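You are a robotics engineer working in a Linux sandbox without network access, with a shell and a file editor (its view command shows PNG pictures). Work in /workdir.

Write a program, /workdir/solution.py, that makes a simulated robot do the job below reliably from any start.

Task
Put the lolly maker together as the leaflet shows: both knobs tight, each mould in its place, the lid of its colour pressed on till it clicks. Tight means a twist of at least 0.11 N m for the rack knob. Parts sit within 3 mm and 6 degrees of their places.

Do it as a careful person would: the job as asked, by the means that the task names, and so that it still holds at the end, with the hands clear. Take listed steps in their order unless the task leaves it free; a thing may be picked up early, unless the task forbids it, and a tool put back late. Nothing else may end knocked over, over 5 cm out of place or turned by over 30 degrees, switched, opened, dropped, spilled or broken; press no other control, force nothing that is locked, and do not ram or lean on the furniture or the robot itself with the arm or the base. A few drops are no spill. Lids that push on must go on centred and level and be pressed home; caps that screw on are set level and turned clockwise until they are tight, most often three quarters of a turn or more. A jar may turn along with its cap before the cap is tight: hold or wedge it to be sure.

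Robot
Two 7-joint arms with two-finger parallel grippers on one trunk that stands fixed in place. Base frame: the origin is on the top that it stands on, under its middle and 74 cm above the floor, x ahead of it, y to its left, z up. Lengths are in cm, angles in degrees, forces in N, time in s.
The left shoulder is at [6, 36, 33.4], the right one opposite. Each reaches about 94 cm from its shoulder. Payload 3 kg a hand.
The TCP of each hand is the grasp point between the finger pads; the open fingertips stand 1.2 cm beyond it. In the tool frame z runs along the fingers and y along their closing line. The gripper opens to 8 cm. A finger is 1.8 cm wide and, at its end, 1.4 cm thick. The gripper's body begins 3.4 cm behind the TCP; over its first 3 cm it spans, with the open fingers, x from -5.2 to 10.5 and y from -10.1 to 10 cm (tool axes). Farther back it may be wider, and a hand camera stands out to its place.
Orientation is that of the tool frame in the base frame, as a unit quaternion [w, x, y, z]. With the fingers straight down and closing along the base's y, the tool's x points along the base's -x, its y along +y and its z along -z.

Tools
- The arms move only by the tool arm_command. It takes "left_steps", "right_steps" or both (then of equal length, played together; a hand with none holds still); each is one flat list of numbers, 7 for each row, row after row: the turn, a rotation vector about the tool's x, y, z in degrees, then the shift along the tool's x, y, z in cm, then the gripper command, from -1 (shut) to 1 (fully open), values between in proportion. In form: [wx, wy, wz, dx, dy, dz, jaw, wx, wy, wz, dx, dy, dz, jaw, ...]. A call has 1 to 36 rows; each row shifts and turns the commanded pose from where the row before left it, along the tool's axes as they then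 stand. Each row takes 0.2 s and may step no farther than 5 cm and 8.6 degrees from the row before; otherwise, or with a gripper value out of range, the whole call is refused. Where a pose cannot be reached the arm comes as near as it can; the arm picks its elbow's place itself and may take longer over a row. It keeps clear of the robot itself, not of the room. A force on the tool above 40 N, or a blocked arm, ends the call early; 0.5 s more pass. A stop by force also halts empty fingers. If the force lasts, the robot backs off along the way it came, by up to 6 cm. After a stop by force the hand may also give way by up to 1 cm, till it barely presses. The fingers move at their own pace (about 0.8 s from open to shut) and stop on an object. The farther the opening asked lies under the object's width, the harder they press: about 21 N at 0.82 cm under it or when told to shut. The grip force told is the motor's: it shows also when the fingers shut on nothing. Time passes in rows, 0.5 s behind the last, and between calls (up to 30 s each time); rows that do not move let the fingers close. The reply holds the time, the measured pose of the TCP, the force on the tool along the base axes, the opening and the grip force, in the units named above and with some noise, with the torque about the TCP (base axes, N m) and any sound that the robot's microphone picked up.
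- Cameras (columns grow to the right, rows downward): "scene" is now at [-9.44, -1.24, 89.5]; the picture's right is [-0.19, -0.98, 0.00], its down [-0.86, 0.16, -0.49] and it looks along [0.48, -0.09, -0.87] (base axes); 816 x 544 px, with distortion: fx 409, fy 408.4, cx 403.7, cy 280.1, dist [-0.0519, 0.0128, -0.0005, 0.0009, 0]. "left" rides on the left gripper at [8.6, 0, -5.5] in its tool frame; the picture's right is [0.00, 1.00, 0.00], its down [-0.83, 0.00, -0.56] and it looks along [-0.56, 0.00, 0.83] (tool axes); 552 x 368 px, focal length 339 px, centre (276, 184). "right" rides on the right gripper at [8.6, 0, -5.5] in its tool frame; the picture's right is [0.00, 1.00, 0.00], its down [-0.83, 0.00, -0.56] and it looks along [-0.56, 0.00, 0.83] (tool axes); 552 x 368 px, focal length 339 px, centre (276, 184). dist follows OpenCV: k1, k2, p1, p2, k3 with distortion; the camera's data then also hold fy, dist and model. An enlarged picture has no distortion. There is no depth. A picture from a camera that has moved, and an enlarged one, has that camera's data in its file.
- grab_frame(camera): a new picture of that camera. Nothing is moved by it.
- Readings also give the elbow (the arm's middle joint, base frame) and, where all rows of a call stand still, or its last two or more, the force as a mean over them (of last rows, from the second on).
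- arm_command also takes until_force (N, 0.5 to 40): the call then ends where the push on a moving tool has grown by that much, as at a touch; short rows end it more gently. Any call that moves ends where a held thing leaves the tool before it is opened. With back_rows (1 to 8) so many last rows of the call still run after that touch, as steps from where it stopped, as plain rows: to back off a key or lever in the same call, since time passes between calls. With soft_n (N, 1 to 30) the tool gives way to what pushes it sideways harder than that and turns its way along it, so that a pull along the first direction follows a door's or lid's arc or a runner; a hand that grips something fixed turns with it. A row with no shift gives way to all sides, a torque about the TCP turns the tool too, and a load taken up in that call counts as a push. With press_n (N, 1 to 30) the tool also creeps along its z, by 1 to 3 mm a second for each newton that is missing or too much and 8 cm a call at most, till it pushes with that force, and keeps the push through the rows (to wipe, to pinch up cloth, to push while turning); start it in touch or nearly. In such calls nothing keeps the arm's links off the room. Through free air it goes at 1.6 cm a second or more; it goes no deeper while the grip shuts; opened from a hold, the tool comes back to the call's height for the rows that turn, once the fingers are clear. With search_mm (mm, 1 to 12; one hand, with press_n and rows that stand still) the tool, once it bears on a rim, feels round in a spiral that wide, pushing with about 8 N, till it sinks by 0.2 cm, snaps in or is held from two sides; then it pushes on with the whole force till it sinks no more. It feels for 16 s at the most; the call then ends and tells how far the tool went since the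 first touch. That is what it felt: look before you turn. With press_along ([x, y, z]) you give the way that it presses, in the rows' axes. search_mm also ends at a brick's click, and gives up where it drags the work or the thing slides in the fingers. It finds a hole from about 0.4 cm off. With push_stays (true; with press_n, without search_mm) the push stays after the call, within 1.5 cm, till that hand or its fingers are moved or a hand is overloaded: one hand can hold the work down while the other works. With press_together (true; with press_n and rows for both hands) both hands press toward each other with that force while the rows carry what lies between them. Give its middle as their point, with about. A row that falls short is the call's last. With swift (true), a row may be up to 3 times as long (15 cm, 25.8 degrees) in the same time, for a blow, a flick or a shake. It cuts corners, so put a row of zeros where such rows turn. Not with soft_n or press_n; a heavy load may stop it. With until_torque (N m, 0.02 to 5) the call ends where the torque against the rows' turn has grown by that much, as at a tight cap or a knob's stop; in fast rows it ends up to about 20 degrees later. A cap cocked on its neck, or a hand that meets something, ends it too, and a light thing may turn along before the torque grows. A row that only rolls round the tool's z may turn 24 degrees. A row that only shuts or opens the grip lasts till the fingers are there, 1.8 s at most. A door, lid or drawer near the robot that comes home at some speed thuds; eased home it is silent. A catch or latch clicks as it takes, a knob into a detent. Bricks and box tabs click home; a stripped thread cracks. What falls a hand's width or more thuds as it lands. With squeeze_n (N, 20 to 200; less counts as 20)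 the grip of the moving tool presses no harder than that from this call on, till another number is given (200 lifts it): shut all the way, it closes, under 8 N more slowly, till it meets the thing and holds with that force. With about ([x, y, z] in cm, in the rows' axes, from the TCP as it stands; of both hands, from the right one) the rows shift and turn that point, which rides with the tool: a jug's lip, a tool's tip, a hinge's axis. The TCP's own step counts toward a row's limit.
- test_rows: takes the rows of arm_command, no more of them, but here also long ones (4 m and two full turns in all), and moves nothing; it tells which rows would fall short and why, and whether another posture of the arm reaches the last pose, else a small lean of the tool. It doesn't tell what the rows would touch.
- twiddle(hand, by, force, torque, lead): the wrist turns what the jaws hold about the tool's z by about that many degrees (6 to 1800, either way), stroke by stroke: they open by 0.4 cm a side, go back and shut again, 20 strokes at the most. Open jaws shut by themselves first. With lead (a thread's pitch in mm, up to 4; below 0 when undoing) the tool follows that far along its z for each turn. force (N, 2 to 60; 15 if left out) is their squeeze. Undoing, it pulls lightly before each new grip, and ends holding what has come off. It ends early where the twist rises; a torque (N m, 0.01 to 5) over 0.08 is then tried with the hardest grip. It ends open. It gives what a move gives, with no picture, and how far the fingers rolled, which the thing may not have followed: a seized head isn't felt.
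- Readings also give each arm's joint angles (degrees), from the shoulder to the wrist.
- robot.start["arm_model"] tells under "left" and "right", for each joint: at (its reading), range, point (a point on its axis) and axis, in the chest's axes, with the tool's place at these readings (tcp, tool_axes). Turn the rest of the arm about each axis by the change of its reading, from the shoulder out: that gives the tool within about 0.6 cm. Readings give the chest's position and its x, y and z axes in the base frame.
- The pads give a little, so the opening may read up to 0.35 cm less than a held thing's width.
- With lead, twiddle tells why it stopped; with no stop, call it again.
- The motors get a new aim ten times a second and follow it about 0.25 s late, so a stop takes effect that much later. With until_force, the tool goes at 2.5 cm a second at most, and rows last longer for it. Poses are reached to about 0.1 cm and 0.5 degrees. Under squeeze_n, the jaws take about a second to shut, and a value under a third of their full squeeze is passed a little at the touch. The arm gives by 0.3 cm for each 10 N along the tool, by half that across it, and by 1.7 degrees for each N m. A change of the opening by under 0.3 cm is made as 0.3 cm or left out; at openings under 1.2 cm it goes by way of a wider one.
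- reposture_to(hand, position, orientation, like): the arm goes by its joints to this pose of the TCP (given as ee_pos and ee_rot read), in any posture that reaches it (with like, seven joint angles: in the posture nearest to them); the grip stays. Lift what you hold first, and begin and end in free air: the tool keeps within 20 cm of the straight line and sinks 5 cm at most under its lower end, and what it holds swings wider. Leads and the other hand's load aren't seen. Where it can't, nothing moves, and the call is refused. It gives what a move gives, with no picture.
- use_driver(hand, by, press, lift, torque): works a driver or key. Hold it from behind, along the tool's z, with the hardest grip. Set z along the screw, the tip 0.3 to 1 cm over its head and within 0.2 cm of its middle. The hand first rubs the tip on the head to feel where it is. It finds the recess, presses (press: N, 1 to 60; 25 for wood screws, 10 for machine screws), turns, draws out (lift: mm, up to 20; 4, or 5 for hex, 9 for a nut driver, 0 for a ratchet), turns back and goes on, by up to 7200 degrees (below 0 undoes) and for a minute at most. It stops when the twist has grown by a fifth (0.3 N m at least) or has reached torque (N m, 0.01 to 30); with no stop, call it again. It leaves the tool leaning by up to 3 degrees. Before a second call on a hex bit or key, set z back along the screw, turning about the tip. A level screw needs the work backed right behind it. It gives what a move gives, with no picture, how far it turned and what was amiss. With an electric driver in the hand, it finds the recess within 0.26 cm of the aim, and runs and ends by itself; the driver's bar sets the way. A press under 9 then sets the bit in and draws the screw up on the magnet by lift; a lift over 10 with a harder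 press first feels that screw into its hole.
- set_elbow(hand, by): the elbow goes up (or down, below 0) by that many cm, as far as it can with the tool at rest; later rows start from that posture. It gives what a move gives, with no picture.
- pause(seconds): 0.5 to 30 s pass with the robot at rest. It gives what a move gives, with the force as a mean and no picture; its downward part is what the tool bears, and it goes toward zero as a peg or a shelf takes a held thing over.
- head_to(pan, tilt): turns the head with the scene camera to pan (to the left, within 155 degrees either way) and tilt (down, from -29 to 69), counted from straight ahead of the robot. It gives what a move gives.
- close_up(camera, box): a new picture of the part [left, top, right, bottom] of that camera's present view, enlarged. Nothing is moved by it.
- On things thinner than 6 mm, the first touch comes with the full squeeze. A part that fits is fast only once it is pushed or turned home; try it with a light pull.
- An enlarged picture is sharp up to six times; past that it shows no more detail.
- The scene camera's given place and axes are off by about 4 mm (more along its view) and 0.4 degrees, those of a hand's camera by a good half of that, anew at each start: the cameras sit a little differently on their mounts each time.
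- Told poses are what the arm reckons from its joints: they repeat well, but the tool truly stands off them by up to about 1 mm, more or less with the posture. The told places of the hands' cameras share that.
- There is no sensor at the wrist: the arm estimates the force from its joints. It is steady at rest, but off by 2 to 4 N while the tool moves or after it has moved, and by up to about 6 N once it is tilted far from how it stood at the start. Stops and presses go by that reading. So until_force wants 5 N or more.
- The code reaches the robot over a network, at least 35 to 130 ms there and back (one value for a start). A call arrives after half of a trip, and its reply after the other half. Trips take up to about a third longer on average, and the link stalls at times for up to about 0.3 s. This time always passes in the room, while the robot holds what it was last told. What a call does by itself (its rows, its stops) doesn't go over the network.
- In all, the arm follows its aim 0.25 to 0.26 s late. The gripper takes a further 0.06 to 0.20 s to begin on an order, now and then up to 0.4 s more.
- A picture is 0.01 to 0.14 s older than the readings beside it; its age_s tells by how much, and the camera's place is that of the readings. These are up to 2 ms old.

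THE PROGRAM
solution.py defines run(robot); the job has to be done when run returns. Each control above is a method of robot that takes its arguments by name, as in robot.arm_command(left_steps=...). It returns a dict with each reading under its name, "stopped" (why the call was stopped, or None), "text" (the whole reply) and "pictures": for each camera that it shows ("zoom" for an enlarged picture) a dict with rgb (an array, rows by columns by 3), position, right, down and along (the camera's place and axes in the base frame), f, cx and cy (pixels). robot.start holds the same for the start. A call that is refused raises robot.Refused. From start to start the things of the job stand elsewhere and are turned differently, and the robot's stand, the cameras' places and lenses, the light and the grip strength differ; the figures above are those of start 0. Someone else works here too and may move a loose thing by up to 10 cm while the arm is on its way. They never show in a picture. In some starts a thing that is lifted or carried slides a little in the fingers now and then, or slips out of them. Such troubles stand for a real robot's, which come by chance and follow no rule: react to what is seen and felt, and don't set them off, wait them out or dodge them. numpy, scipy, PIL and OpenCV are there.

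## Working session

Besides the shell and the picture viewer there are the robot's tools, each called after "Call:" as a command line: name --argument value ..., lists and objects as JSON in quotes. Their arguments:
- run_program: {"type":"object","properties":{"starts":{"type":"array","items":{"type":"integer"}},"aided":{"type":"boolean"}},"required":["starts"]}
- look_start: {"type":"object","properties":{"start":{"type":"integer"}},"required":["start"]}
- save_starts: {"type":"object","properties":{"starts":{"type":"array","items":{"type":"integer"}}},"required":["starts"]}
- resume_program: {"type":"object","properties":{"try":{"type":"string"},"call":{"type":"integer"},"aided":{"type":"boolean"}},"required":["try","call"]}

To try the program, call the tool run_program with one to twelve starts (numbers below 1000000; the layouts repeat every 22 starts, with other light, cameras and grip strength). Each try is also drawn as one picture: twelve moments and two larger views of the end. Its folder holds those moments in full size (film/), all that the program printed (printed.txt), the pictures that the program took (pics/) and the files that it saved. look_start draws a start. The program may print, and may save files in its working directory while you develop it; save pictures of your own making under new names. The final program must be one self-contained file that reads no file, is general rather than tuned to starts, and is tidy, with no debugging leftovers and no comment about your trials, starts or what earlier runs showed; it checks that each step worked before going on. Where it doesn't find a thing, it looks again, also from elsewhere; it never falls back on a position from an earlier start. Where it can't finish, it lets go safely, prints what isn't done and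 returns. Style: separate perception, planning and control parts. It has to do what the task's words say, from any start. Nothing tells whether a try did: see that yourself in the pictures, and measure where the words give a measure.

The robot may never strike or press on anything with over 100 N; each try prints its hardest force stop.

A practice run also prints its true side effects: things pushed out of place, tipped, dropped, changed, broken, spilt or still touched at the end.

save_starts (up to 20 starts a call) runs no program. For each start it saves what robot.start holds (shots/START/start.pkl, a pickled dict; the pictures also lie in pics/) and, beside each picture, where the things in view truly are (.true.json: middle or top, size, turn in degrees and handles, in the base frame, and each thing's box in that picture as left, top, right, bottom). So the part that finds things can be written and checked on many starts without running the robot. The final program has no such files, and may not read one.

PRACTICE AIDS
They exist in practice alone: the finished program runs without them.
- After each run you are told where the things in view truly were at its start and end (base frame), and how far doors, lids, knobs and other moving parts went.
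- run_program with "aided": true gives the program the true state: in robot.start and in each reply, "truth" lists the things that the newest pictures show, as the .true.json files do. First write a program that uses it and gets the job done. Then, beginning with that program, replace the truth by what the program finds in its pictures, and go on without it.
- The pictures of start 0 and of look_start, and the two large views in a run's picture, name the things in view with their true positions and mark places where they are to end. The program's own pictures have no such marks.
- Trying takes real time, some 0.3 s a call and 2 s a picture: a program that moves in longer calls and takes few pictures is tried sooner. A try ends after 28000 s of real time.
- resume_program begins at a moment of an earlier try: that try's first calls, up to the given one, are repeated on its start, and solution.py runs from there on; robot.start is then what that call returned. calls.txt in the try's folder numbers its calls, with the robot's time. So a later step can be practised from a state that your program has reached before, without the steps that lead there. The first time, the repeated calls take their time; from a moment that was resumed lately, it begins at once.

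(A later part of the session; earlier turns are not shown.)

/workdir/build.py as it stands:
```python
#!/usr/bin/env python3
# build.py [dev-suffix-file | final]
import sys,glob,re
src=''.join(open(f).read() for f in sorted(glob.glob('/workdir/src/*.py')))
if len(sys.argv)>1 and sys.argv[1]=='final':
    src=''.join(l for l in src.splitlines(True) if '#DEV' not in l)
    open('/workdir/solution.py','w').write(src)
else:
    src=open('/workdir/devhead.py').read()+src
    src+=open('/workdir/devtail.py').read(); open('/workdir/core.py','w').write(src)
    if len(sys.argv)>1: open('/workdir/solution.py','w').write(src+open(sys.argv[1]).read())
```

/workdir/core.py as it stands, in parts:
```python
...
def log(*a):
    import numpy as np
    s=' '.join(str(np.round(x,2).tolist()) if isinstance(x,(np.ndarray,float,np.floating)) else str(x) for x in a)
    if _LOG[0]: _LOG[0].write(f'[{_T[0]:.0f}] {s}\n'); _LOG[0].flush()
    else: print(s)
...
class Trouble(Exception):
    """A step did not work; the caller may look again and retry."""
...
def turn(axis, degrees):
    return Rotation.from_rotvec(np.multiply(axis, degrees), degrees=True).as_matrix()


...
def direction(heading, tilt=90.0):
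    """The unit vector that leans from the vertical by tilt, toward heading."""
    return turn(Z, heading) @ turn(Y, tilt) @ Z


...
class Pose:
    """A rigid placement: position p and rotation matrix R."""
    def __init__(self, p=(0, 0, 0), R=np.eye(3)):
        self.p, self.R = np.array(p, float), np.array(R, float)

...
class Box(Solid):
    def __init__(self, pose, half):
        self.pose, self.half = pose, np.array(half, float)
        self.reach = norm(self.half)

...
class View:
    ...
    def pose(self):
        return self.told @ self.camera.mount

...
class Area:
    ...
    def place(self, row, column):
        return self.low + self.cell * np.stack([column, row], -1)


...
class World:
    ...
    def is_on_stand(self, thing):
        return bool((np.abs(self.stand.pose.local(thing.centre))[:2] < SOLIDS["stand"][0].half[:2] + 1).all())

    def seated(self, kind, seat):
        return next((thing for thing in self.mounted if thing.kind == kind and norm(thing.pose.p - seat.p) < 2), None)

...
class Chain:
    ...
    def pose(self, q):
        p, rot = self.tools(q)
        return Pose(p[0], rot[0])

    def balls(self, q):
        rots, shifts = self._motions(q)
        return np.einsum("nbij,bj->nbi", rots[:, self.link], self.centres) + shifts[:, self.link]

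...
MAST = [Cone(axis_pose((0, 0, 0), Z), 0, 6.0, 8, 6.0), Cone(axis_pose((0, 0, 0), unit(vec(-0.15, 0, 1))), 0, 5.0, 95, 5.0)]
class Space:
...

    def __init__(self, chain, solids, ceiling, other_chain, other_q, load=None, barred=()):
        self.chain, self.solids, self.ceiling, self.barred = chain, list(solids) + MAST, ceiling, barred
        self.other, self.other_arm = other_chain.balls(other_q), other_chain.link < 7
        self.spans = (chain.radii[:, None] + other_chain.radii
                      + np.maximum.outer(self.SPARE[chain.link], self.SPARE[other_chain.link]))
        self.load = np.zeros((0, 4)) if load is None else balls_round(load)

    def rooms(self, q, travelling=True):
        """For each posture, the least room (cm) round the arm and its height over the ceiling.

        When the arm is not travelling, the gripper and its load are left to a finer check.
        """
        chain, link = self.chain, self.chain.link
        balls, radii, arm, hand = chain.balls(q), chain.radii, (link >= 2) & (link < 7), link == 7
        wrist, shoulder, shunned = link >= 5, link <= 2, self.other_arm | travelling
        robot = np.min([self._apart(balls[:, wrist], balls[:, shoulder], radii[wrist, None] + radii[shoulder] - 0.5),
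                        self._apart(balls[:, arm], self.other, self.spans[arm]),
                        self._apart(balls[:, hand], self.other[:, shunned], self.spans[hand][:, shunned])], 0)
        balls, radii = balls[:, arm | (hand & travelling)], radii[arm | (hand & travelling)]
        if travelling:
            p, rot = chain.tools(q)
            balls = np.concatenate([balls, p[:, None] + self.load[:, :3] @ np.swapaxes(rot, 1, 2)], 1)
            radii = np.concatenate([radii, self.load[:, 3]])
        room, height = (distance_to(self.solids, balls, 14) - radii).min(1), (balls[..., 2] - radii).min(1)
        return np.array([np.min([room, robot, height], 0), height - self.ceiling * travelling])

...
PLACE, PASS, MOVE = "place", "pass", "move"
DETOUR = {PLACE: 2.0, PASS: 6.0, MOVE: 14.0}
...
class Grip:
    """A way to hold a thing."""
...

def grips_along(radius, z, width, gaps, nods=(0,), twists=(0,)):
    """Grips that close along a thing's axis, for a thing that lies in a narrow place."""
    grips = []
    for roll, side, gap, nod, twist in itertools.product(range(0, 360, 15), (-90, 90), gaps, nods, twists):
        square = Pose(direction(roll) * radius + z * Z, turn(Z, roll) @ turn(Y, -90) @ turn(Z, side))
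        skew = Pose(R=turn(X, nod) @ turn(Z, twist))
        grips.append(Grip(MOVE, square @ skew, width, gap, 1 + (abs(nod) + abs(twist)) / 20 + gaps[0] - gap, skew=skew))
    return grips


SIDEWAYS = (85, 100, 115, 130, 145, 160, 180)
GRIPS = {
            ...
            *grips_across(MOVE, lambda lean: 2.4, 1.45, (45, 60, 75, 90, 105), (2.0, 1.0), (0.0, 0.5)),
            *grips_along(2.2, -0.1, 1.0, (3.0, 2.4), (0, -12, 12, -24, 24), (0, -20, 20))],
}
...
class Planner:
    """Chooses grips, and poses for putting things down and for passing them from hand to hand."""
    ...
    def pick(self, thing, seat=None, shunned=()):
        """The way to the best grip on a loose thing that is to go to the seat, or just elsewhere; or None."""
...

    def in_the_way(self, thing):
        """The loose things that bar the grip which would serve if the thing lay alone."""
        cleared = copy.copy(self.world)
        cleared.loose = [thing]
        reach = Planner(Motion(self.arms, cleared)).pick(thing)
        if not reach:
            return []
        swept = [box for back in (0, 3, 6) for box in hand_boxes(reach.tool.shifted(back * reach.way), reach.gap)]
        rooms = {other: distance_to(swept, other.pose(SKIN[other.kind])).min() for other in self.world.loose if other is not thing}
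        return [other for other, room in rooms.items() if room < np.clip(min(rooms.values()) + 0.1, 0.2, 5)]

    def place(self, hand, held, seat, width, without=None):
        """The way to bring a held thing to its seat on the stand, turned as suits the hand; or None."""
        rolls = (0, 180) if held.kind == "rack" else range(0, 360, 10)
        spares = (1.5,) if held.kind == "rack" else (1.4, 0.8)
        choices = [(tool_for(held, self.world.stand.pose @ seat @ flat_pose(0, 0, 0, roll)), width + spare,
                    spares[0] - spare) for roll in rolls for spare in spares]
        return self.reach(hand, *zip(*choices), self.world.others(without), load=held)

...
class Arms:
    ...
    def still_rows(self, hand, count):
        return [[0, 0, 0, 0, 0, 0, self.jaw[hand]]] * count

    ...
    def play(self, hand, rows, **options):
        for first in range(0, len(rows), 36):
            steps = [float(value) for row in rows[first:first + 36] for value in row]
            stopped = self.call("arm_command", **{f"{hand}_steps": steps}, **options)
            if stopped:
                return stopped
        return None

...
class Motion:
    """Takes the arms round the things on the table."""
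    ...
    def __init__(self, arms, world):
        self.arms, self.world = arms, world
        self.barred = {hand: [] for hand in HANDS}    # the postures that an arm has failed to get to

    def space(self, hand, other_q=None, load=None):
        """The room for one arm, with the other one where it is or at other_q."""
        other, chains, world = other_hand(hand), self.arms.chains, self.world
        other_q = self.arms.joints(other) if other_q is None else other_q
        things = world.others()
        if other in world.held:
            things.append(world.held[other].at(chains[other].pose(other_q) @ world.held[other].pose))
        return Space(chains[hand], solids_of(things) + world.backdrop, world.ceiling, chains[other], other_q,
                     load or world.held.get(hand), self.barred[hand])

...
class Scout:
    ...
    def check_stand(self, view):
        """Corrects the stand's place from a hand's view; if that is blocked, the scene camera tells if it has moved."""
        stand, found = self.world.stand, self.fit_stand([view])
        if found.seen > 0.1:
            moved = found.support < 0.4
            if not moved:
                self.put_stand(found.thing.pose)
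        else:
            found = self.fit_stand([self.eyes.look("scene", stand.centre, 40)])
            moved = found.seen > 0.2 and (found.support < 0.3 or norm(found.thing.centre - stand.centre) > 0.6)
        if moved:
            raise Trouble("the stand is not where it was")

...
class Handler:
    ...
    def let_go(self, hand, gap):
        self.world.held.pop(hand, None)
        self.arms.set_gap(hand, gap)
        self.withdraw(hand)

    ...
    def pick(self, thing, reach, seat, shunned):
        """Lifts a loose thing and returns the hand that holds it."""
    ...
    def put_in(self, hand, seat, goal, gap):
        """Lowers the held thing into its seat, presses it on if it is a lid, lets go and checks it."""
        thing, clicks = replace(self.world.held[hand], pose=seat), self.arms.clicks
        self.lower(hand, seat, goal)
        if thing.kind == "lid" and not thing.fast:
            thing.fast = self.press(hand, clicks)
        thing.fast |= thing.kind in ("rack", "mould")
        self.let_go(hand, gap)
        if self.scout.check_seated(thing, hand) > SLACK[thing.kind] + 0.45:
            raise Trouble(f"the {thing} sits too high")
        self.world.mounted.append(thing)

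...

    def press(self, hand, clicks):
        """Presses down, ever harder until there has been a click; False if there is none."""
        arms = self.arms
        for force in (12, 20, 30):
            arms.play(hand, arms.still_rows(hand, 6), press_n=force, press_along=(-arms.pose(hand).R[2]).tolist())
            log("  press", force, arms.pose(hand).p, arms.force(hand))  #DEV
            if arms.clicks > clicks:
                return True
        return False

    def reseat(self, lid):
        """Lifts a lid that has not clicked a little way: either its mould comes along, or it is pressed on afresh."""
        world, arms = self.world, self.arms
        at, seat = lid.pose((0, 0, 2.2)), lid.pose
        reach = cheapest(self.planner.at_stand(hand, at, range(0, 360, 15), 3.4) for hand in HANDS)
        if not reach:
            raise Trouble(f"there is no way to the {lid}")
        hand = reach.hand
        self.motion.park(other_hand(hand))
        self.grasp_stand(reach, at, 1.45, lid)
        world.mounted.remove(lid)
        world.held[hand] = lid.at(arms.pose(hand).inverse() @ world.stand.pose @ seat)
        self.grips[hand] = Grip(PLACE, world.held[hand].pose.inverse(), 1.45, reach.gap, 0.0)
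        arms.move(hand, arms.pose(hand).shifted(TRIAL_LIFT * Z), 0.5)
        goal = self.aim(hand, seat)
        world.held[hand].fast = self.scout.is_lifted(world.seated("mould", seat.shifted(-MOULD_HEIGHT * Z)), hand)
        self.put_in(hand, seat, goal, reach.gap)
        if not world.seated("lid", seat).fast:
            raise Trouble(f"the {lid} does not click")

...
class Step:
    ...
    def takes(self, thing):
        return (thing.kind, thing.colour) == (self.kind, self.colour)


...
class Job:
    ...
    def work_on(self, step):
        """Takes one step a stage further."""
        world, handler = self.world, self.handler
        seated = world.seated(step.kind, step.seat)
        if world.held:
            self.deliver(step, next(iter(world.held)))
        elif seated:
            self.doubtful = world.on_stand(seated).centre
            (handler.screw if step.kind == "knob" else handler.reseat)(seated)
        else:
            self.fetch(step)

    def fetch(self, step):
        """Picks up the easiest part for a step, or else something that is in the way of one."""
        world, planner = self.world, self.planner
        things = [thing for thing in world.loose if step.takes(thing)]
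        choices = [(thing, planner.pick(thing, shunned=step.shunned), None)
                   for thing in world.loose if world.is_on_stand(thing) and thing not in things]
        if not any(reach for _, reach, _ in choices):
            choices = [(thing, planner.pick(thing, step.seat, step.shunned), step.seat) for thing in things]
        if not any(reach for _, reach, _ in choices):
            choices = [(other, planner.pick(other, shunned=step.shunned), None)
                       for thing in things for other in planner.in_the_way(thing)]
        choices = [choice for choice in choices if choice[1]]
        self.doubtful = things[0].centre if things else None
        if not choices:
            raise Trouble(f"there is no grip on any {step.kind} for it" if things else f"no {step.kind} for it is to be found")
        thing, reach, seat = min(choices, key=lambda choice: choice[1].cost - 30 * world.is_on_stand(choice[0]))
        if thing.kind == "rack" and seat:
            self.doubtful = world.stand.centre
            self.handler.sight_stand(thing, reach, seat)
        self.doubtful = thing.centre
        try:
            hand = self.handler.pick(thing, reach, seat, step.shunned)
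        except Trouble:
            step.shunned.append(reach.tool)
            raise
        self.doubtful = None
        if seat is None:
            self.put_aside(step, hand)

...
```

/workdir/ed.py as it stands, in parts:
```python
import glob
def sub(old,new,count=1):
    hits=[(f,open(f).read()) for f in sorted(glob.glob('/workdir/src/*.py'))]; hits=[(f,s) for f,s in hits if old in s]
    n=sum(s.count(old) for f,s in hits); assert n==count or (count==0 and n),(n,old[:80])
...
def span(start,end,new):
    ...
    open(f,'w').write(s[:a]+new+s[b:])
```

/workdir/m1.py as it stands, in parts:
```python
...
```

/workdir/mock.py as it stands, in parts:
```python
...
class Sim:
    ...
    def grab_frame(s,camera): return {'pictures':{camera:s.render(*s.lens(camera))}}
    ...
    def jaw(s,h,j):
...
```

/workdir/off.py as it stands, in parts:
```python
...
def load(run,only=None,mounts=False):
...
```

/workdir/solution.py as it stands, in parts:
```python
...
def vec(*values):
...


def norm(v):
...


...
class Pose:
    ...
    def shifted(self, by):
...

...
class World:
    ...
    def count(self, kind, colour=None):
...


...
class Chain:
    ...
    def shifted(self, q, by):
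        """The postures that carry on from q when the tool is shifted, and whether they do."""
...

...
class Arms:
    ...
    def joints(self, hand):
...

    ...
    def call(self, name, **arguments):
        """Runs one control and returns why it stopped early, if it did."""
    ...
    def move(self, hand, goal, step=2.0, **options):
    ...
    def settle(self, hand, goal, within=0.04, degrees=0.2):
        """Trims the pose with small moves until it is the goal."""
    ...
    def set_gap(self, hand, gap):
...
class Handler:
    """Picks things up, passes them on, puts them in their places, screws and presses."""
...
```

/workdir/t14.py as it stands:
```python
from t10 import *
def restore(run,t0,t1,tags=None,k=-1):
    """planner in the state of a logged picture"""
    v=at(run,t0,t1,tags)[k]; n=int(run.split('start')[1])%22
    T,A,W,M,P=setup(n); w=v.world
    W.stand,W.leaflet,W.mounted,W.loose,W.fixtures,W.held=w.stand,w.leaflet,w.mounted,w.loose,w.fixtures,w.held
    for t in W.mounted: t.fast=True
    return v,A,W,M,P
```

```bash
cd /workdir && python - <<'E'
from ed import *
sub("moved = found.support < 0.4\n","moved = found.support < min(0.1 + found.seen, 0.4)\n")
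sub('''        thing.fast |= thing.kind in ("rack", "mould")
        self.let_go(hand, gap)
''','''        self.let_go(hand, gap)
        thing.fast |= thing.kind in ("rack", "mould") or (thing.kind == "lid" and self.arms.clicks > clicks)
''')
sub("            thing.fast = self.press(hand, clicks)\n","            self.press(hand, clicks)\n")
span('''    def press(self, hand, clicks):''','''    def reseat(self''','''    def press(self, hand, clicks):
        """Presses down, ever harder until there has been a click."""
        arms = self.arms
        for force in (12, 20, 30):
            arms.play(hand, arms.still_rows(hand, 6), press_n=force, press_along=(-arms.pose(hand).R[2]).tolist())
            log("  press", force, arms.pose(hand).p, arms.force(hand))  #DEV
            if arms.clicks > clicks:
                break

''')
# rim grips
span('''def grips_along(''','''SIDEWAYS = ''','''def grips_along(radius, z, width, gaps, nods=(0,), twists=(0,), cost=1.0):
    """Grips that close along a thing's axis, for a thing that lies in a narrow place."""
    grips = []
    for roll, side, gap, nod, twist in itertools.product(range(0, 360, 15), (-90, 90), gaps, nods, twists):
        square = Pose(direction(roll) * radius + z * Z, turn(Z, roll) @ turn(Y, -90) @ turn(Z, side))
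        skew = Pose(R=turn(X, nod) @ turn(Z, twist))
        grips.append(Grip(MOVE, square @ skew, width, gap, cost + (abs(nod) + abs(twist)) / 20 + gaps[0] - gap, skew=skew))
    return grips


''')
sub('''(0, -12, 12, -24, 24), (0, -20, 20))],''','''(0, -12, 12, -24, 24), (0, -20, 20)),
            *grips_along(2.65, -0.05, 0.7, (2.8,), (0, -12, 12, -20, 20), (0, -20, 20), 3.0)],''')
# leeway
sub('''    def __init__(self, chain, solids, ceiling, other_chain, other_q, load=None, barred=()):
        self.chain, self.solids, self.ceiling, self.barred = chain, list(solids) + MAST, ceiling, barred
        self.other, self.other_arm = other_chain.balls(other_q), other_chain.link < 7
        self.spans = (chain.radii[:, None] + other_chain.radii
''','''    def __init__(self, chain, solids, ceiling, other_chain, other_q, load, barred, leeway):
        self.chain, self.solids, self.ceiling, self.barred = chain, list(solids) + MAST, ceiling, barred
        self.other, self.other_arm = other_chain.balls(other_q), other_chain.link < 7
        self.radii = chain.radii - leeway * (chain.link < 2)
        self.spans = (chain.radii[:, None] + other_chain.radii - leeway * (other_chain.link < 2)
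''')
sub("balls, radii, arm, hand = chain.balls(q), chain.radii,","balls, radii, arm, hand = chain.balls(q), self.radii,")
sub('''load or world.held.get(hand), self.barred[hand])''','''load or world.held.get(hand), self.barred[hand], self.leeway)''')
sub('''# the postures that an arm has failed to get to
''','''# the postures that an arm has failed to get to
        self.leeway = 0.0    # how much nearer than usual the hands may come to the arms' feet
''')
span('''    def fetch(self, step):''','''        thing, reach, seat = min(choices''','''    def picks(self, step, things):
        """The ways to pick up a part for a step, or else something that is in the way: (thing, reach, seat)."""
        world, planner = self.world, self.planner

        def ways_to(candidates, seat):
            reaches = [(thing, planner.pick(thing, seat, step.shunned), seat) for thing in candidates]
            return [choice for choice in reaches if choice[1]]

        return (ways_to([thing for thing in world.loose if world.is_on_stand(thing) and thing not in things], None)
                or ways_to(things, step.seat)
                or ways_to([other for thing in things for other in planner.in_the_way(thing)], None))

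    def fetch(self, step):
        """Makes the easiest of the picks for a step."""
        world = self.world
        things = [thing for thing in world.loose if step.takes(thing)]
        self.doubtful = things[0].centre if things else None
        for self.motion.leeway in (0.0, 1.2, 2.4, 3.6):
            choices = self.picks(step, things)
            if choices:
                break
        else:
            raise Trouble(f"there is no grip on any {step.kind} for it" if things else f"no {step.kind} for it is to be found")
''')
sub('''        seated = world.seated(step.kind, step.seat)
        if world.held:''','''        seated, self.motion.leeway = world.seated(step.kind, step.seat), 0.0
        if world.held:''')
sub('''        cleared = copy.copy(self.world)
        cleared.loose = [thing]
        reach = Planner(Motion(self.arms, cleared)).pick(thing)
''','''        alone = copy.copy(self.motion)
        alone.world = copy.copy(self.world)
        alone.world.loose = [thing]
        reach = Planner(alone).pick(thing)
''')
E
./build.py d0.py; cat > t20.py <<'E'
from t19 import *
for run,t0,t1,kind in (('runs/029_start121',1005,1046,'green mould'),('runs/029_start101',1385,1423,'green lid')):
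    v,A,W,M,P=restore(run,t0,t1)
    t=[t for t in W.loose if str(t)==kind][0]
    for M.leeway in (0,1.2,2.4,3.6):
        t0=time.time(); r=P.pick(t); print(t,M.leeway,r and (r.hand,r.grip.use,r.grip.lean,r.grip.width,round(r.cost,1),r.way.round(1),r.q.round()),[str(o) for o in P.in_the_way(t)] if not r else '',round(time.time()-t0,1))
E
python t20.py
```

```text
green mould 0 None [] 3.3
green mould 1.2 ('right', 'move', 0.0, 6.6, np.float64(32.8), array([0.6, 0. , 0.8]), array([  96.,   18., -110.,  160., -154.,  -30.,   -6.]))  1.7
green mould 2.4 ('right', 'move', 0.0, 6.6, np.float64(31.8), array([0.6, 0. , 0.8]), array([  96.,   18., -110.,  160., -154.,  -30.,   -6.]))  1.6
green mould 3.6 ('right', 'pass', -100, 2.8, np.float64(16.2), array([0., 0., 1.]), array([ 103.,   24., -102.,  169., -154.,  -26.,  -84.]))  0.3
green lid 0 ('left', 'move', 0.0, 0.7, np.float64(22.5), array([0., 0., 1.]), array([  0.,  29.,   8., 108., -25.,  37., -19.]))  1.0
green lid 1.2 ('left', 'move', 0.0, 0.7, np.float64(22.5), array([0., 0., 1.]), array([  0.,  29.,   8., 108., -25.,  37., -19.]))  1.0
green lid 2.4 ('left', 'move', 0.0, 0.7, np.float64(22.5), array([0., 0., 1.]), array([  0.,  29.,   8., 108., -25.,  37., -19.]))  0.9
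green lid 3.6 ('left', 'move', 0.0, 0.7, np.float64(22.5), array([0., 0., 1.]), array([  0.,  29.,   8., 108., -25.,  37., -19.]))  0.9
```

```bash
cd /workdir && python - <<'E'
from ed import *
span('''        return (ways_to([thing for thing in world.loose if world.is_on_stand''','''    def fetch(self''','''        strays = ways_to([thing for thing in world.loose if world.is_on_stand(thing) and thing not in things], None)
        direct = strays or ways_to(things, step.seat)
        cost = min((reach.cost for _, reach, _ in direct), default=np.inf)
        if strays or cost < 2 * DETOUR[MOVE] - 2:
            return direct
        return ways_to([other for thing in things for other in planner.in_the_way(thing, cost - 8)], None) or direct

''')
sub('''    def in_the_way(self, thing):
        """The loose things that bar the grip which would serve if the thing lay alone."""''','''    def in_the_way(self, thing, limit):
        """The loose things that bar the grip which would serve if the thing lay alone, if it costs less than the limit."""''')
sub('''        if not reach:
            return []
        swept''','''        if not reach or reach.cost > limit:
            return []
        swept''')
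E
./build.py d0.py; cat > t20.py <<'E'
from t19 import *
for run,t0,t1,kind in (('runs/029_start121',1005,1046,'green mould'),):
    v,A,W,M,P=restore(run,t0,t1)
    t=[t for t in W.loose if str(t)==kind][0]
    print([str(o) for M.leeway in (1.2,) for o in P.in_the_way(t,99)])
    W.loose=[t]
    for M.leeway in (0,1.2,2.4,3.6):
        t0=time.time(); r=P.pick(t); print(t,M.leeway,r and (r.hand,r.grip.use,r.grip.lean,r.grip.width,round(r.cost,1),r.way.round(1),r.q.round()),round(time.time()-t0,1))
E
python t20.py
```

```text
['red mould']
green mould 0 None 1.7
green mould 1.2 ('right', 'pass', 130, 2.8, np.float64(26.3), array([0.6, 0. , 0.8]), array([-20., -15.,  40., 168., -22.,  60., -25.])) 1.7
green mould 2.4 ('right', 'pass', 130, 2.8, np.float64(25.6), array([0.6, 0. , 0.8]), array([-20., -15.,  40., 168., -22.,  60., -25.])) 1.7
green mould 3.6 ('right', 'pass', -100, 2.8, np.float64(15.8), array([0., 0., 1.]), array([ 103.,   24., -102.,  169., -154.,  -26.,  -84.])) 0.3
```

```bash
cd /workdir && cat devhead.py devtail.py d0.py build.py | head -70; python - <<'E'
import pickle
t=pickle.load(open('/workdir/runs/021_start0/truth.pkl','rb')); print(str(t)[:900])
E
```

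```text
import time as _time, pickle as _pickle
_LOG=[None]; _T=[0.0]; _T0=_time.time()
def log(*a):
    import numpy as np
    s=' '.join(str(np.round(x,2).tolist()) if isinstance(x,(np.ndarray,float,np.floating)) else str(x) for x in a)
    if _LOG[0]: _LOG[0].write(f'[{_T[0]:.0f}] {s}\n'); _LOG[0].flush()
    else: print(s)
_N=[0]; _TAG=['']; _TRUTH=[None]
def _keep(view,picture,name,mask):
    import os,cv2
    os.makedirs('k',exist_ok=True); view.n=_N[0]; _N[0]+=1
    p={k:v for k,v in picture.items() if k!='rgb'}
    p.update(cam=name,mask=mask,tag=_TAG[0],t=_T[0],mount=(view.camera.mount.p,view.camera.mount.R),tint=view.camera.tint,png=cv2.imencode('.png',picture['rgb'])[1])
    w=_JOB[0].world; f=lambda t:(t.kind,t.colour,t.pose.p,t.pose.R); p['world']=dict(stand=w.stand and f(w.stand),mounted=[*map(f,w.mounted)],loose=[*map(f,w.loose)],fixtures=[*map(f,w.fixtures)],held={h:f(t) for h,t in w.held.items()},leaflet=w.leaflet and f(w.leaflet),tools={h:(_JOB[0].arms.pose(h).p,_JOB[0].arms.pose(h).R) for h in ('left','right')})
    _pickle.dump(p,open(f'k/{view.n:03d}.pkl','wb'))
_VERB=[0]


def _cmp(T,parts):
    out=[]; used=set()
    for t in T:
        if not any(k in t['name'] for k in ('mould','lid','knob')) or 'rack' in t['name'].split()[-1]: continue
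        c=vec(*t['centre']); k=[p for p in parts if p.kind in t['name'] and (p.colour in t['name'] or p.kind=='knob')]
        p=min(k,key=lambda p:norm(p.centre-c),default=None)
        if p is None or norm(p.centre-c)>.45 or abs(p.pose.tilt-t['tilt'])>6: out.append(f"BAD {t['name']} {np.round(c,1)} T{t['tilt']} got {p and np.round(p.centre,1)} {p and round(p.pose.tilt)}")
        if p is not None and norm(p.centre-c)<3: used.add(p)
    return out+[f'EXTRA {p} {np.round(p.centre,1)} {p.pose.tilt:.0f}' for p in parts if p not in used and p.kind!='rack']


def _begin(robot,job):
    _LOG[0]=open('log.txt','w'); _pickle.dump(robot.start.get('truth'),open('truth.pkl','wb')); _JOB[0]=job
_JOB=[None]

#!/usr/bin/env python3
# build.py [dev-suffix-file | final]
import sys,glob,re
src=''.join(open(f).read() for f in sorted(glob.glob('/workdir/src/*.py')))
if len(sys.argv)>1 and sys.argv[1]=='final':
    src=''.join(l for l in src.splitlines(True) if '#DEV' not in l)
    open('/workdir/solution.py','w').write(src)
else:
    src=open('/workdir/devhead.py').read()+src
    src+=open('/workdir/devtail.py').read(); open('/workdir/core.py','w').write(src)
    if len(sys.argv)>1: open('/workdir/solution.py','w').write(src+open(sys.argv[1]).read())
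[{'name': 'lolly stand', 'centre': [46.5, 0.4, 3.0], 'size': [25.0, 11.6, 6.0], 'yaw': 40.0, 'tilt': 0, 'foot_top_z': [0.0, 6.0]}, {'name': 'mould rack', 'centre': [22.3, -17.3, 2.2], 'size': [24.2, 10.8, 0.8], 'yaw': 45.0, 'tilt': 0, 'foot_top_z': [1.8, 2.6]}, {'name': 'red lolly mould', 'centre': [28.1, -24.9, 4.1], 'size': [3.6, 3.4, 6.6], 'yaw': 45.0, 'tilt': 0, 'foot_top_z': [0.8, 7.4]}, {'name': 'yellow lolly mould', 'centre': [47.3, -14.2, 3.3], 'size': [3.6, 3.4, 6.6], 'yaw': 116.0, 'tilt': 0, 'foot_top_z': [0.0, 6.6]}, {'name': 'green lolly mould', 'centre': [31.0, -35.1, 4.1], 'size': [3.6, 3.4, 6.6], 'yaw': 155.0, 'tilt': 0, 'foot_top_z': [0.8, 7.4]}, {'name': 'green lolly mould', 'centre': [18.2, -7.6, 3.3], 'size': [3.6, 3.4, 6.6], 'yaw': -63.0, 'tilt': 0, 'foot_top_z': [0.0, 6.6]}, {'name': 'red lolly mould', 'centre': [29.1, -42.7, 1.5], 'size': [3.6, 3.4, 6.6], 'yaw': 43.
```

```bash
cd /workdir && cat > d8.py <<'E'
def _note(self,hand,tag):
    arms=self.arms; r=arms.reply; tq=r[hand+"_torque"][2]; rolled=r.get("fingers rolled"); p=arms.pose(hand)
    T=arms.robot.grab_frame(camera=hand).get("truth") or []
    K=[t for t in T if "knob" in t["name"] and norm(vec(*t["centre"])-p.p)<4]; S=[t for t in T if "stand" in t["name"]]
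    log("KNOB",tag,"rolled",rolled,"tq",tq,"handyaw",p.yaw,"gap",arms.gap(hand),"grip",r[hand+"_grip_force"],"knob",[(t["yaw"],t["centre"][2]) for t in K],"stand",[t["yaw"] for t in S],"q",arms.joints(hand).round())
def _wind(self,hand,gap):
    arms=self.arms; grip=arms.pose(hand).shifted(-.2*Z); T=.22 if self.world.count("knob")and len(self.world.mounted)==2 else .14
    def back(): arms.set_gap(hand,gap); arms.move(hand,grip); arms.settle(hand,grip,.08,.6)
    _note(self,hand,"start T=%.2f"%T)
    for k in range(6):
        s=arms.call("twiddle",hand=hand,by=600,lead=1.0,torque=T); _note(self,hand,"tw "+(s or "")[:12]); back()
        if s: break
    arms.set_gap(hand,0); _note(self,hand,"gripped")
    for k in range(6):
        n=1 if k<3 else 3
        arms.play(hand,[[0,0,8,0,0,0,arms.jaw[hand]]]*n+arms.still_rows(hand,2)); _note(self,hand,"own %d"%(8*n))
    back(); s=arms.call("twiddle",hand=hand,by=120,lead=1.0,torque=.22); _note(self,hand,"tw120 "+(s or "")[:12]); back()
    return True
Handler.wind_down=_wind
_ls=leaflet_steps
def leaflet_steps(plan): return [s for s in _ls(plan) if s.colour in ("blue","green")]
E
./build.py d8.py; cp solution.py sol_d8.py; grep -n "def grab_frame" -A4 mock.py; (python m1.py d8.py 11 > mk11.txt 2>&1 & python m1.py d8.py 13 > mk13.txt 2>&1; wait); tail -n 6 mk11.txt mk13.txt
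```

```text
75:    def grab_frame(s,camera): return {'pictures':{camera:s.render(*s.lens(camera))}}
76-    def close_up(s,camera,box):
77-        e,f,c,size=s.lens(camera); k=size[0]/(box[2]-box[0]); return {'pictures':{'zoom':s.render(e,f*k,(c-box[:2])*k,size)}}
78-    def inside(s,t,P):
79-        d=distance_to(t.solids,P); L=t.pose.local(P)
==> mk11.txt <==
The lolly maker is put together.
11 sim 1081 real 171 clicked 2 knobs [2000, 2000]

==> mk13.txt <==
The lolly maker is put together.
13 sim 945 real 148 clicked 2 knobs [2000, 2000]
```

Call:
run_program --starts '[121,101,105,103]' --aided true

```text
start 121: the program ran to its end; ended at 1330 s after 639 calls; force stops 0; side effects: none; picture: runs/030_start121/film.png
truly, at the start (base frame, cm): lolly stand middle [43.8, 8.2, 3.0], turned 23.0 degrees; mould rack middle [22.3, -17.3, 2.2], turned 45.0 degrees; red lolly mould middle [29.0, -27.9, 4.1], turned -64.0 degrees; yellow lolly mould middle [24.5, -0.8, 3.3], turned 132.0 degrees; green lolly mould middle [18.5, -38.7, 1.5], turned 146.0 degrees; green lolly mould middle [44.3, -15.1, 3.3], turned -140.0 degrees; red lolly mould middle [28.4, -35.8, 4.1], turned -61.0 degrees; yellow lolly mould middle [55.1, -6.4, 3.3], turned -157.0 degrees; rack knob middle [81.3, 10.7, 0.8], turned -131.0 degrees; rack knob middle [69.0, -0.7, 0.8], turned 23.0 degrees; red lolly lid middle [71.4, 22.6, 5.5], turned 45.0 degrees; yellow lolly lid middle [70.3, 13.6, 3.1], turned 114.0 degrees; green lolly lid middle [71.4, 33.2, 5.5], turned 45.0 degrees; green lolly lid middle [78.8, 21.8, 3.1], turned 126.0 degrees; red lolly lid middle [66.1, 27.9, 5.5], turned 45.0 degrees; yellow lolly lid middle [76.7, 27.9, 5.5], turned 45.0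 degrees
truly, at the end (base frame, cm): lolly stand middle [43.6, 8.4, 3.0], turned 22.0 degrees; mould rack middle [43.6, 8.4, 4.4], turned 22.0 degrees; red lolly mould middle [59.1, 43.9, 3.3], turned 11.0 degrees; yellow lolly mould middle [24.5, -0.8, 3.3], turned 132.0 degrees; green lolly mould middle [18.5, -38.7, 1.5], turned 146.0 degrees; green lolly mould middle [47.6, 13.2, 4.1], turned -108.0 degrees; red lolly mould middle [41.3, -10.1, 3.3], turned -108.0 degrees; yellow lolly mould middle [55.1, -6.4, 3.3], turned -157.0 degrees; rack knob middle [53.6, 12.4, 5.5], turned 120.0 degrees; rack knob middle [33.6, 4.4, 5.5], turned -174.0 degrees; red lolly lid middle [71.4, 22.6, 5.5], turned 45.0 degrees; yellow lolly lid middle [70.3, 13.6, 3.1], turned 114.0 degrees; green lolly lid middle [71.4, 33.2, 5.5], turned 45.0 degrees; green lolly lid middle [78.8, 21.8, 3.1], turned 126.0 degrees; red lolly lid middle [66.1, 27.9, 5.5], turned 45.0 degrees; yellow lolly lid middle [76.7, 27.9, 5.5], turned 45.0 degrees
Trouble with the green mould at the front left: the right hand is stopped on its way in.
Looking from elsewhere: the right arm does not arrive.
Looking from elsewhere: the right arm does not arrive.
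Trouble with the green mould at the front left: the right hand is stopped on its way in.
Looking from elsewhere: the right arm does not arrive.
Looking from elsewhere: the right arm does not arrive.
Trouble with the green mould at the front left: there is no grip on the green mould.
Looking from elsewhere: the right arm does not arrive.
Looking from elsewhere: the right arm does not arrive.
Trouble with the green mould at the front left: there is no grip on any mould for it.
Trouble with the green mould at the front left: there is no grip on any mould for it.
Trouble with the green mould at the front left: there is no grip on any mould for it.
Trouble with the green mould at the front left: there is no grip on any mould for it.
Not done: the green mould at the front left, the green lid at the back right, the green lid at the front left.

start 101: the program ran to its end; ended at 1686 s after 937 calls; force stops 0; side effects: none; picture: runs/030_start101/film.png
truly, at the start (base frame, cm): lolly stand middle [48.8, 1.4, 3.0], turned 59.0 degrees; mould rack middle [21.4, -15.6, 2.2], turned 48.0 degrees; red lolly mould middle [26.9, -25.3, 4.1], turned 44.0 degrees; yellow lolly mould middle [40.6, -15.6, 4.1], turned -130.0 degrees; green lolly mould middle [52.7, -16.8, 3.3], turned -69.0 degrees; green lolly mould middle [44.7, -24.1, 1.5], turned 63.0 degrees; red lolly mould middle [37.1, -35.3, 3.3], turned 121.0 degrees; yellow lolly mould middle [32.5, -17.4, 4.1], turned 48.0 degrees; rack knob middle [76.5, 36.7, 1.6], turned -95.0 degrees; rack knob middle [64.8, -5.5, 0.8], turned 22.0 degrees; red lolly lid middle [74.7, 18.8, 2.5], turned 39.0 degrees; yellow lolly lid middle [80.0, 18.4, 3.1], turned 158.0 degrees; green lolly lid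 middle [72.7, 29.8, 3.1], turned -147.0 degrees; green lolly lid middle [63.4, 15.3, 5.4], turned 160.0 degrees; red lolly lid middle [66.1, 28.9, 5.5], turned 41.0 degrees; yellow lolly lid middle [78.1, 26.4, 5.5], turned 78.0 degrees
truly, at the end (base frame, cm): lolly stand middle [47.8, 3.2, 3.0], turned 55.0 degrees; mould rack middle [47.8, 3.1, 4.4], turned 55.0 degrees; red lolly mould middle [26.9, -25.3, 4.1], turned 44.0 degrees; yellow lolly mould middle [40.6, -15.6, 4.1], turned -130.0 degrees; green lolly mould middle [48.6, 9.3, 4.1], turned -7.0 degrees; green lolly mould middle [47.0, -3.1, 4.1], turned -145.0 degrees; red lolly mould middle [37.1, -35.3, 3.3], turned 121.0 degrees; yellow lolly mould middle [32.5, -17.4, 4.1], turned 48.0 degrees; rack knob middle [54.0, 12.0, 5.5], turned 133.0 degrees; rack knob middle [41.6, -5.7, 5.5], turned -21.0 degrees; red lolly lid middle [74.7, 18.8, 2.5], turned 39.0 degrees; yellow lolly lid middle [80.0, 18.4, 3.1], turned 158.0 degrees; green lolly lid middle [55.5, 37.7, 2.3], turned -86.0 degrees; green lolly lid middle [48.6, 9.3, 6.7], turned 136.0 degrees; red lolly lid middle [66.0, 28.9, 5.5], turned 41.0 degrees; yellow lolly lid middle [78.0, 26.4, 5.5], turned 78.0 degrees
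Trouble with the green lid at the front left: the green lid is not where it was.
Trouble with the green mould at the front left: the green mould sits too high.
Trouble with the green lid at the front left: the right hand has missed the green lid.
Trouble with the green lid at the front left: the right hand has missed the green lid.
Trouble with the green lid at the front left: the right hand has missed the green lid.
Trouble with the green lid at the front left: the right hand has missed the green lid.
Trouble with the green lid at the front left: the right hand has missed the green lid.
Trouble with the green lid at the front left: the right hand has missed the green lid.
Not done: the green lid at the front left.

start 105: the program ran to its end; ended at 1042 s after 617 calls; force stops 1, the hardest at 40 N; side effects: none; picture: runs/030_start105/film.png
truly, at the start (base frame, cm): lolly stand middle [42.0, 2.4, 3.0], turned 46.0 degrees; mould rack middle [19.5, -19.0, 2.2], turned 55.0 degrees; red lolly mould middle [26.7, -25.4, 4.1], turned 55.0 degrees; yellow lolly mould middle [45.7, -23.0, 1.5], turned -113.0 degrees; green lolly mould middle [34.3, -27.6, 4.1], turned 133.0 degrees; green lolly mould middle [52.6, -6.7, 3.3], turned -58.0 degrees; red lolly mould middle [52.8, -20.4, 3.3], turned 4.0 degrees; yellow lolly mould middle [44.5, -14.6, 1.5], turned -33.0 degrees; rack knob middle [63.0, -8.8, 0.8], turned -161.0 degrees; rack knob middle [58.9, 23.5, 1.6], turned -10.0 degrees; red lolly lid middle [71.3, 20.9, 5.5], turned 48.0 degrees; yellow lolly lid middle [86.2, 13.1, 2.3], turned 2.0 degrees; green lolly lid middle [70.7, 31.5, 5.5], turned 48.0 degrees; green lolly lid middle [76.1, 16.3, 3.1], turned 41.0 degrees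; red lolly lid middle [65.7, 25.9, 5.5], turned 48.0 degrees; yellow lolly lid middle [76.3, 26.5, 5.5], turned 48.0 degrees
truly, at the end (base frame, cm): lolly stand middle [43.9, 3.9, 3.0], turned 46.0 degrees; mould rack middle [43.9, 3.9, 4.4], turned 46.0 degrees; red lolly mould middle [26.7, -25.4, 4.1], turned 55.0 degrees; yellow lolly mould middle [45.7, -23.0, 1.5], turned -113.0 degrees; green lolly mould middle [34.3, -27.6, 4.1], turned 133.0 degrees; green lolly mould middle [52.6, -6.7, 3.3], turned -58.0 degrees; red lolly mould middle [52.8, -20.4, 3.3], turned 4.0 degrees; yellow lolly mould middle [44.5, -14.6, 1.5], turned -33.0 degrees; rack knob middle [36.4, -3.9, 5.5], turned -47.0 degrees; rack knob middle [53.5, 14.1, 0.8], turned 77.0 degrees; red lolly lid middle [71.3, 20.9, 5.5], turned 48.0 degrees; yellow lolly lid middle [86.2, 13.1, 2.3], turned 2.0 degrees; green lolly lid middle [70.7, 31.5, 5.5], turned 48.0 degrees; green lolly lid middle [76.1, 16.3, 3.1], turned 41.0 degrees; red lolly lid middle [65.7, 25.9, 5.5], turned 48.0 degrees; yellow lolly lid middle [76.3, 26.5, 5.5], turned 48.0 degrees
Trouble with the right knob: the stand is not where it was.
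Trouble with the right knob: the left hand has missed the knob.
Trouble with the right knob: the left hand has missed the knob.
Trouble with the right knob: the left hand has missed the knob.
Trouble with the right knob: the left hand has missed the knob.
Trouble with the right knob: the left hand has missed the knob.
Trouble with the right knob: the left hand has missed the knob.
Trouble with the right knob: the left hand has missed the knob.
Trouble with the right knob: the left hand has missed the knob.
Not done: the right knob, the green mould at the back right, the green mould at the front left, the green lid at the back right, the green lid at the front left.

start 103: the program ran to its end; ended at 988 s after 582 calls; force stops 1, the hardest at 40 N; side effects: none; picture: runs/030_start103/film.png
truly, at the start (base frame, cm): lolly stand middle [46.3, 8.3, 3.0], turned 51.0 degrees; mould rack middle [18.7, -13.8, 2.2], turned 45.0 degrees; red lolly mould middle [26.3, -20.1, 4.1], turned -77.0 degrees; yellow lolly mould middle [46.5, -13.4, 3.3], turned 64.0 degrees; green lolly mould middle [11.9, -5.9, 3.3], turned -161.0 degrees; green lolly mould middle [35.9, -14.9, 4.1], turned -62.0 degrees; red lolly mould middle [33.1, -29.0, 3.3], turned 133.0 degrees; yellow lolly mould middle [39.0, -20.6, 4.1], turned 9.0 degrees; rack knob middle [60.0, 39.7, 0.8], turned 36.0 degrees; rack knob middle [71.9, 15.5, 1.6], turned 13.0 degrees; red lolly lid middle [68.8, 25.9, 5.5], turned 46.0 degrees; yellow lolly lid middle [54.6, 32.2, 2.3], turned 81.0 degrees; green lolly lid middle [68.7, 36.5, 5.5], turned 46.0 degrees; green lolly lid middle [80.0, 38.2, 2.3], turned 32.0 degrees; red lolly lid middle [63.5, 31.1, 5.5], turned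 46.0 degrees; yellow lolly lid middle [74.1, 31.3, 5.5], turned 46.0 degrees
truly, at the end (base frame, cm): lolly stand middle [47.8, 11.6, 3.3], turned 50.0 degrees; mould rack middle [47.7, 11.5, 4.7], turned 50.0 degrees; red lolly mould middle [26.3, -20.1, 4.1], turned -77.0 degrees; yellow lolly mould middle [46.5, -13.4, 3.3], turned 64.0 degrees; green lolly mould middle [46.3, 5.4, 4.2], turned -122.0 degrees; green lolly mould middle [49.1, 17.6, 4.5], turned -37.0 degrees; red lolly mould middle [33.1, -29.0, 3.3], turned 133.0 degrees; yellow lolly mould middle [39.0, -20.6, 4.1], turned 9.0 degrees; rack knob middle [58.7, 7.7, 1.3], turned 87.0 degrees; rack knob middle [40.8, 3.3, 5.6], turned -58.0 degrees; red lolly lid middle [68.9, 26.0, 5.5], turned 46.0 degrees; yellow lolly lid middle [54.6, 32.2, 2.3], turned 81.0 degrees; green lolly lid middle [49.0, 17.6, 7.1], turned 20.0 degrees; green lolly lid middle [46.3, 5.3, 6.9], turned -59.0 degrees; red lolly lid middle [63.6, 31.2, 5.5], turned 46.0 degrees; yellow lolly lid middle [74.1, 31.3, 5.5], turned 46.0 degrees
Trouble with the right knob: the stand is not where it was.
The lolly maker is put together.
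```

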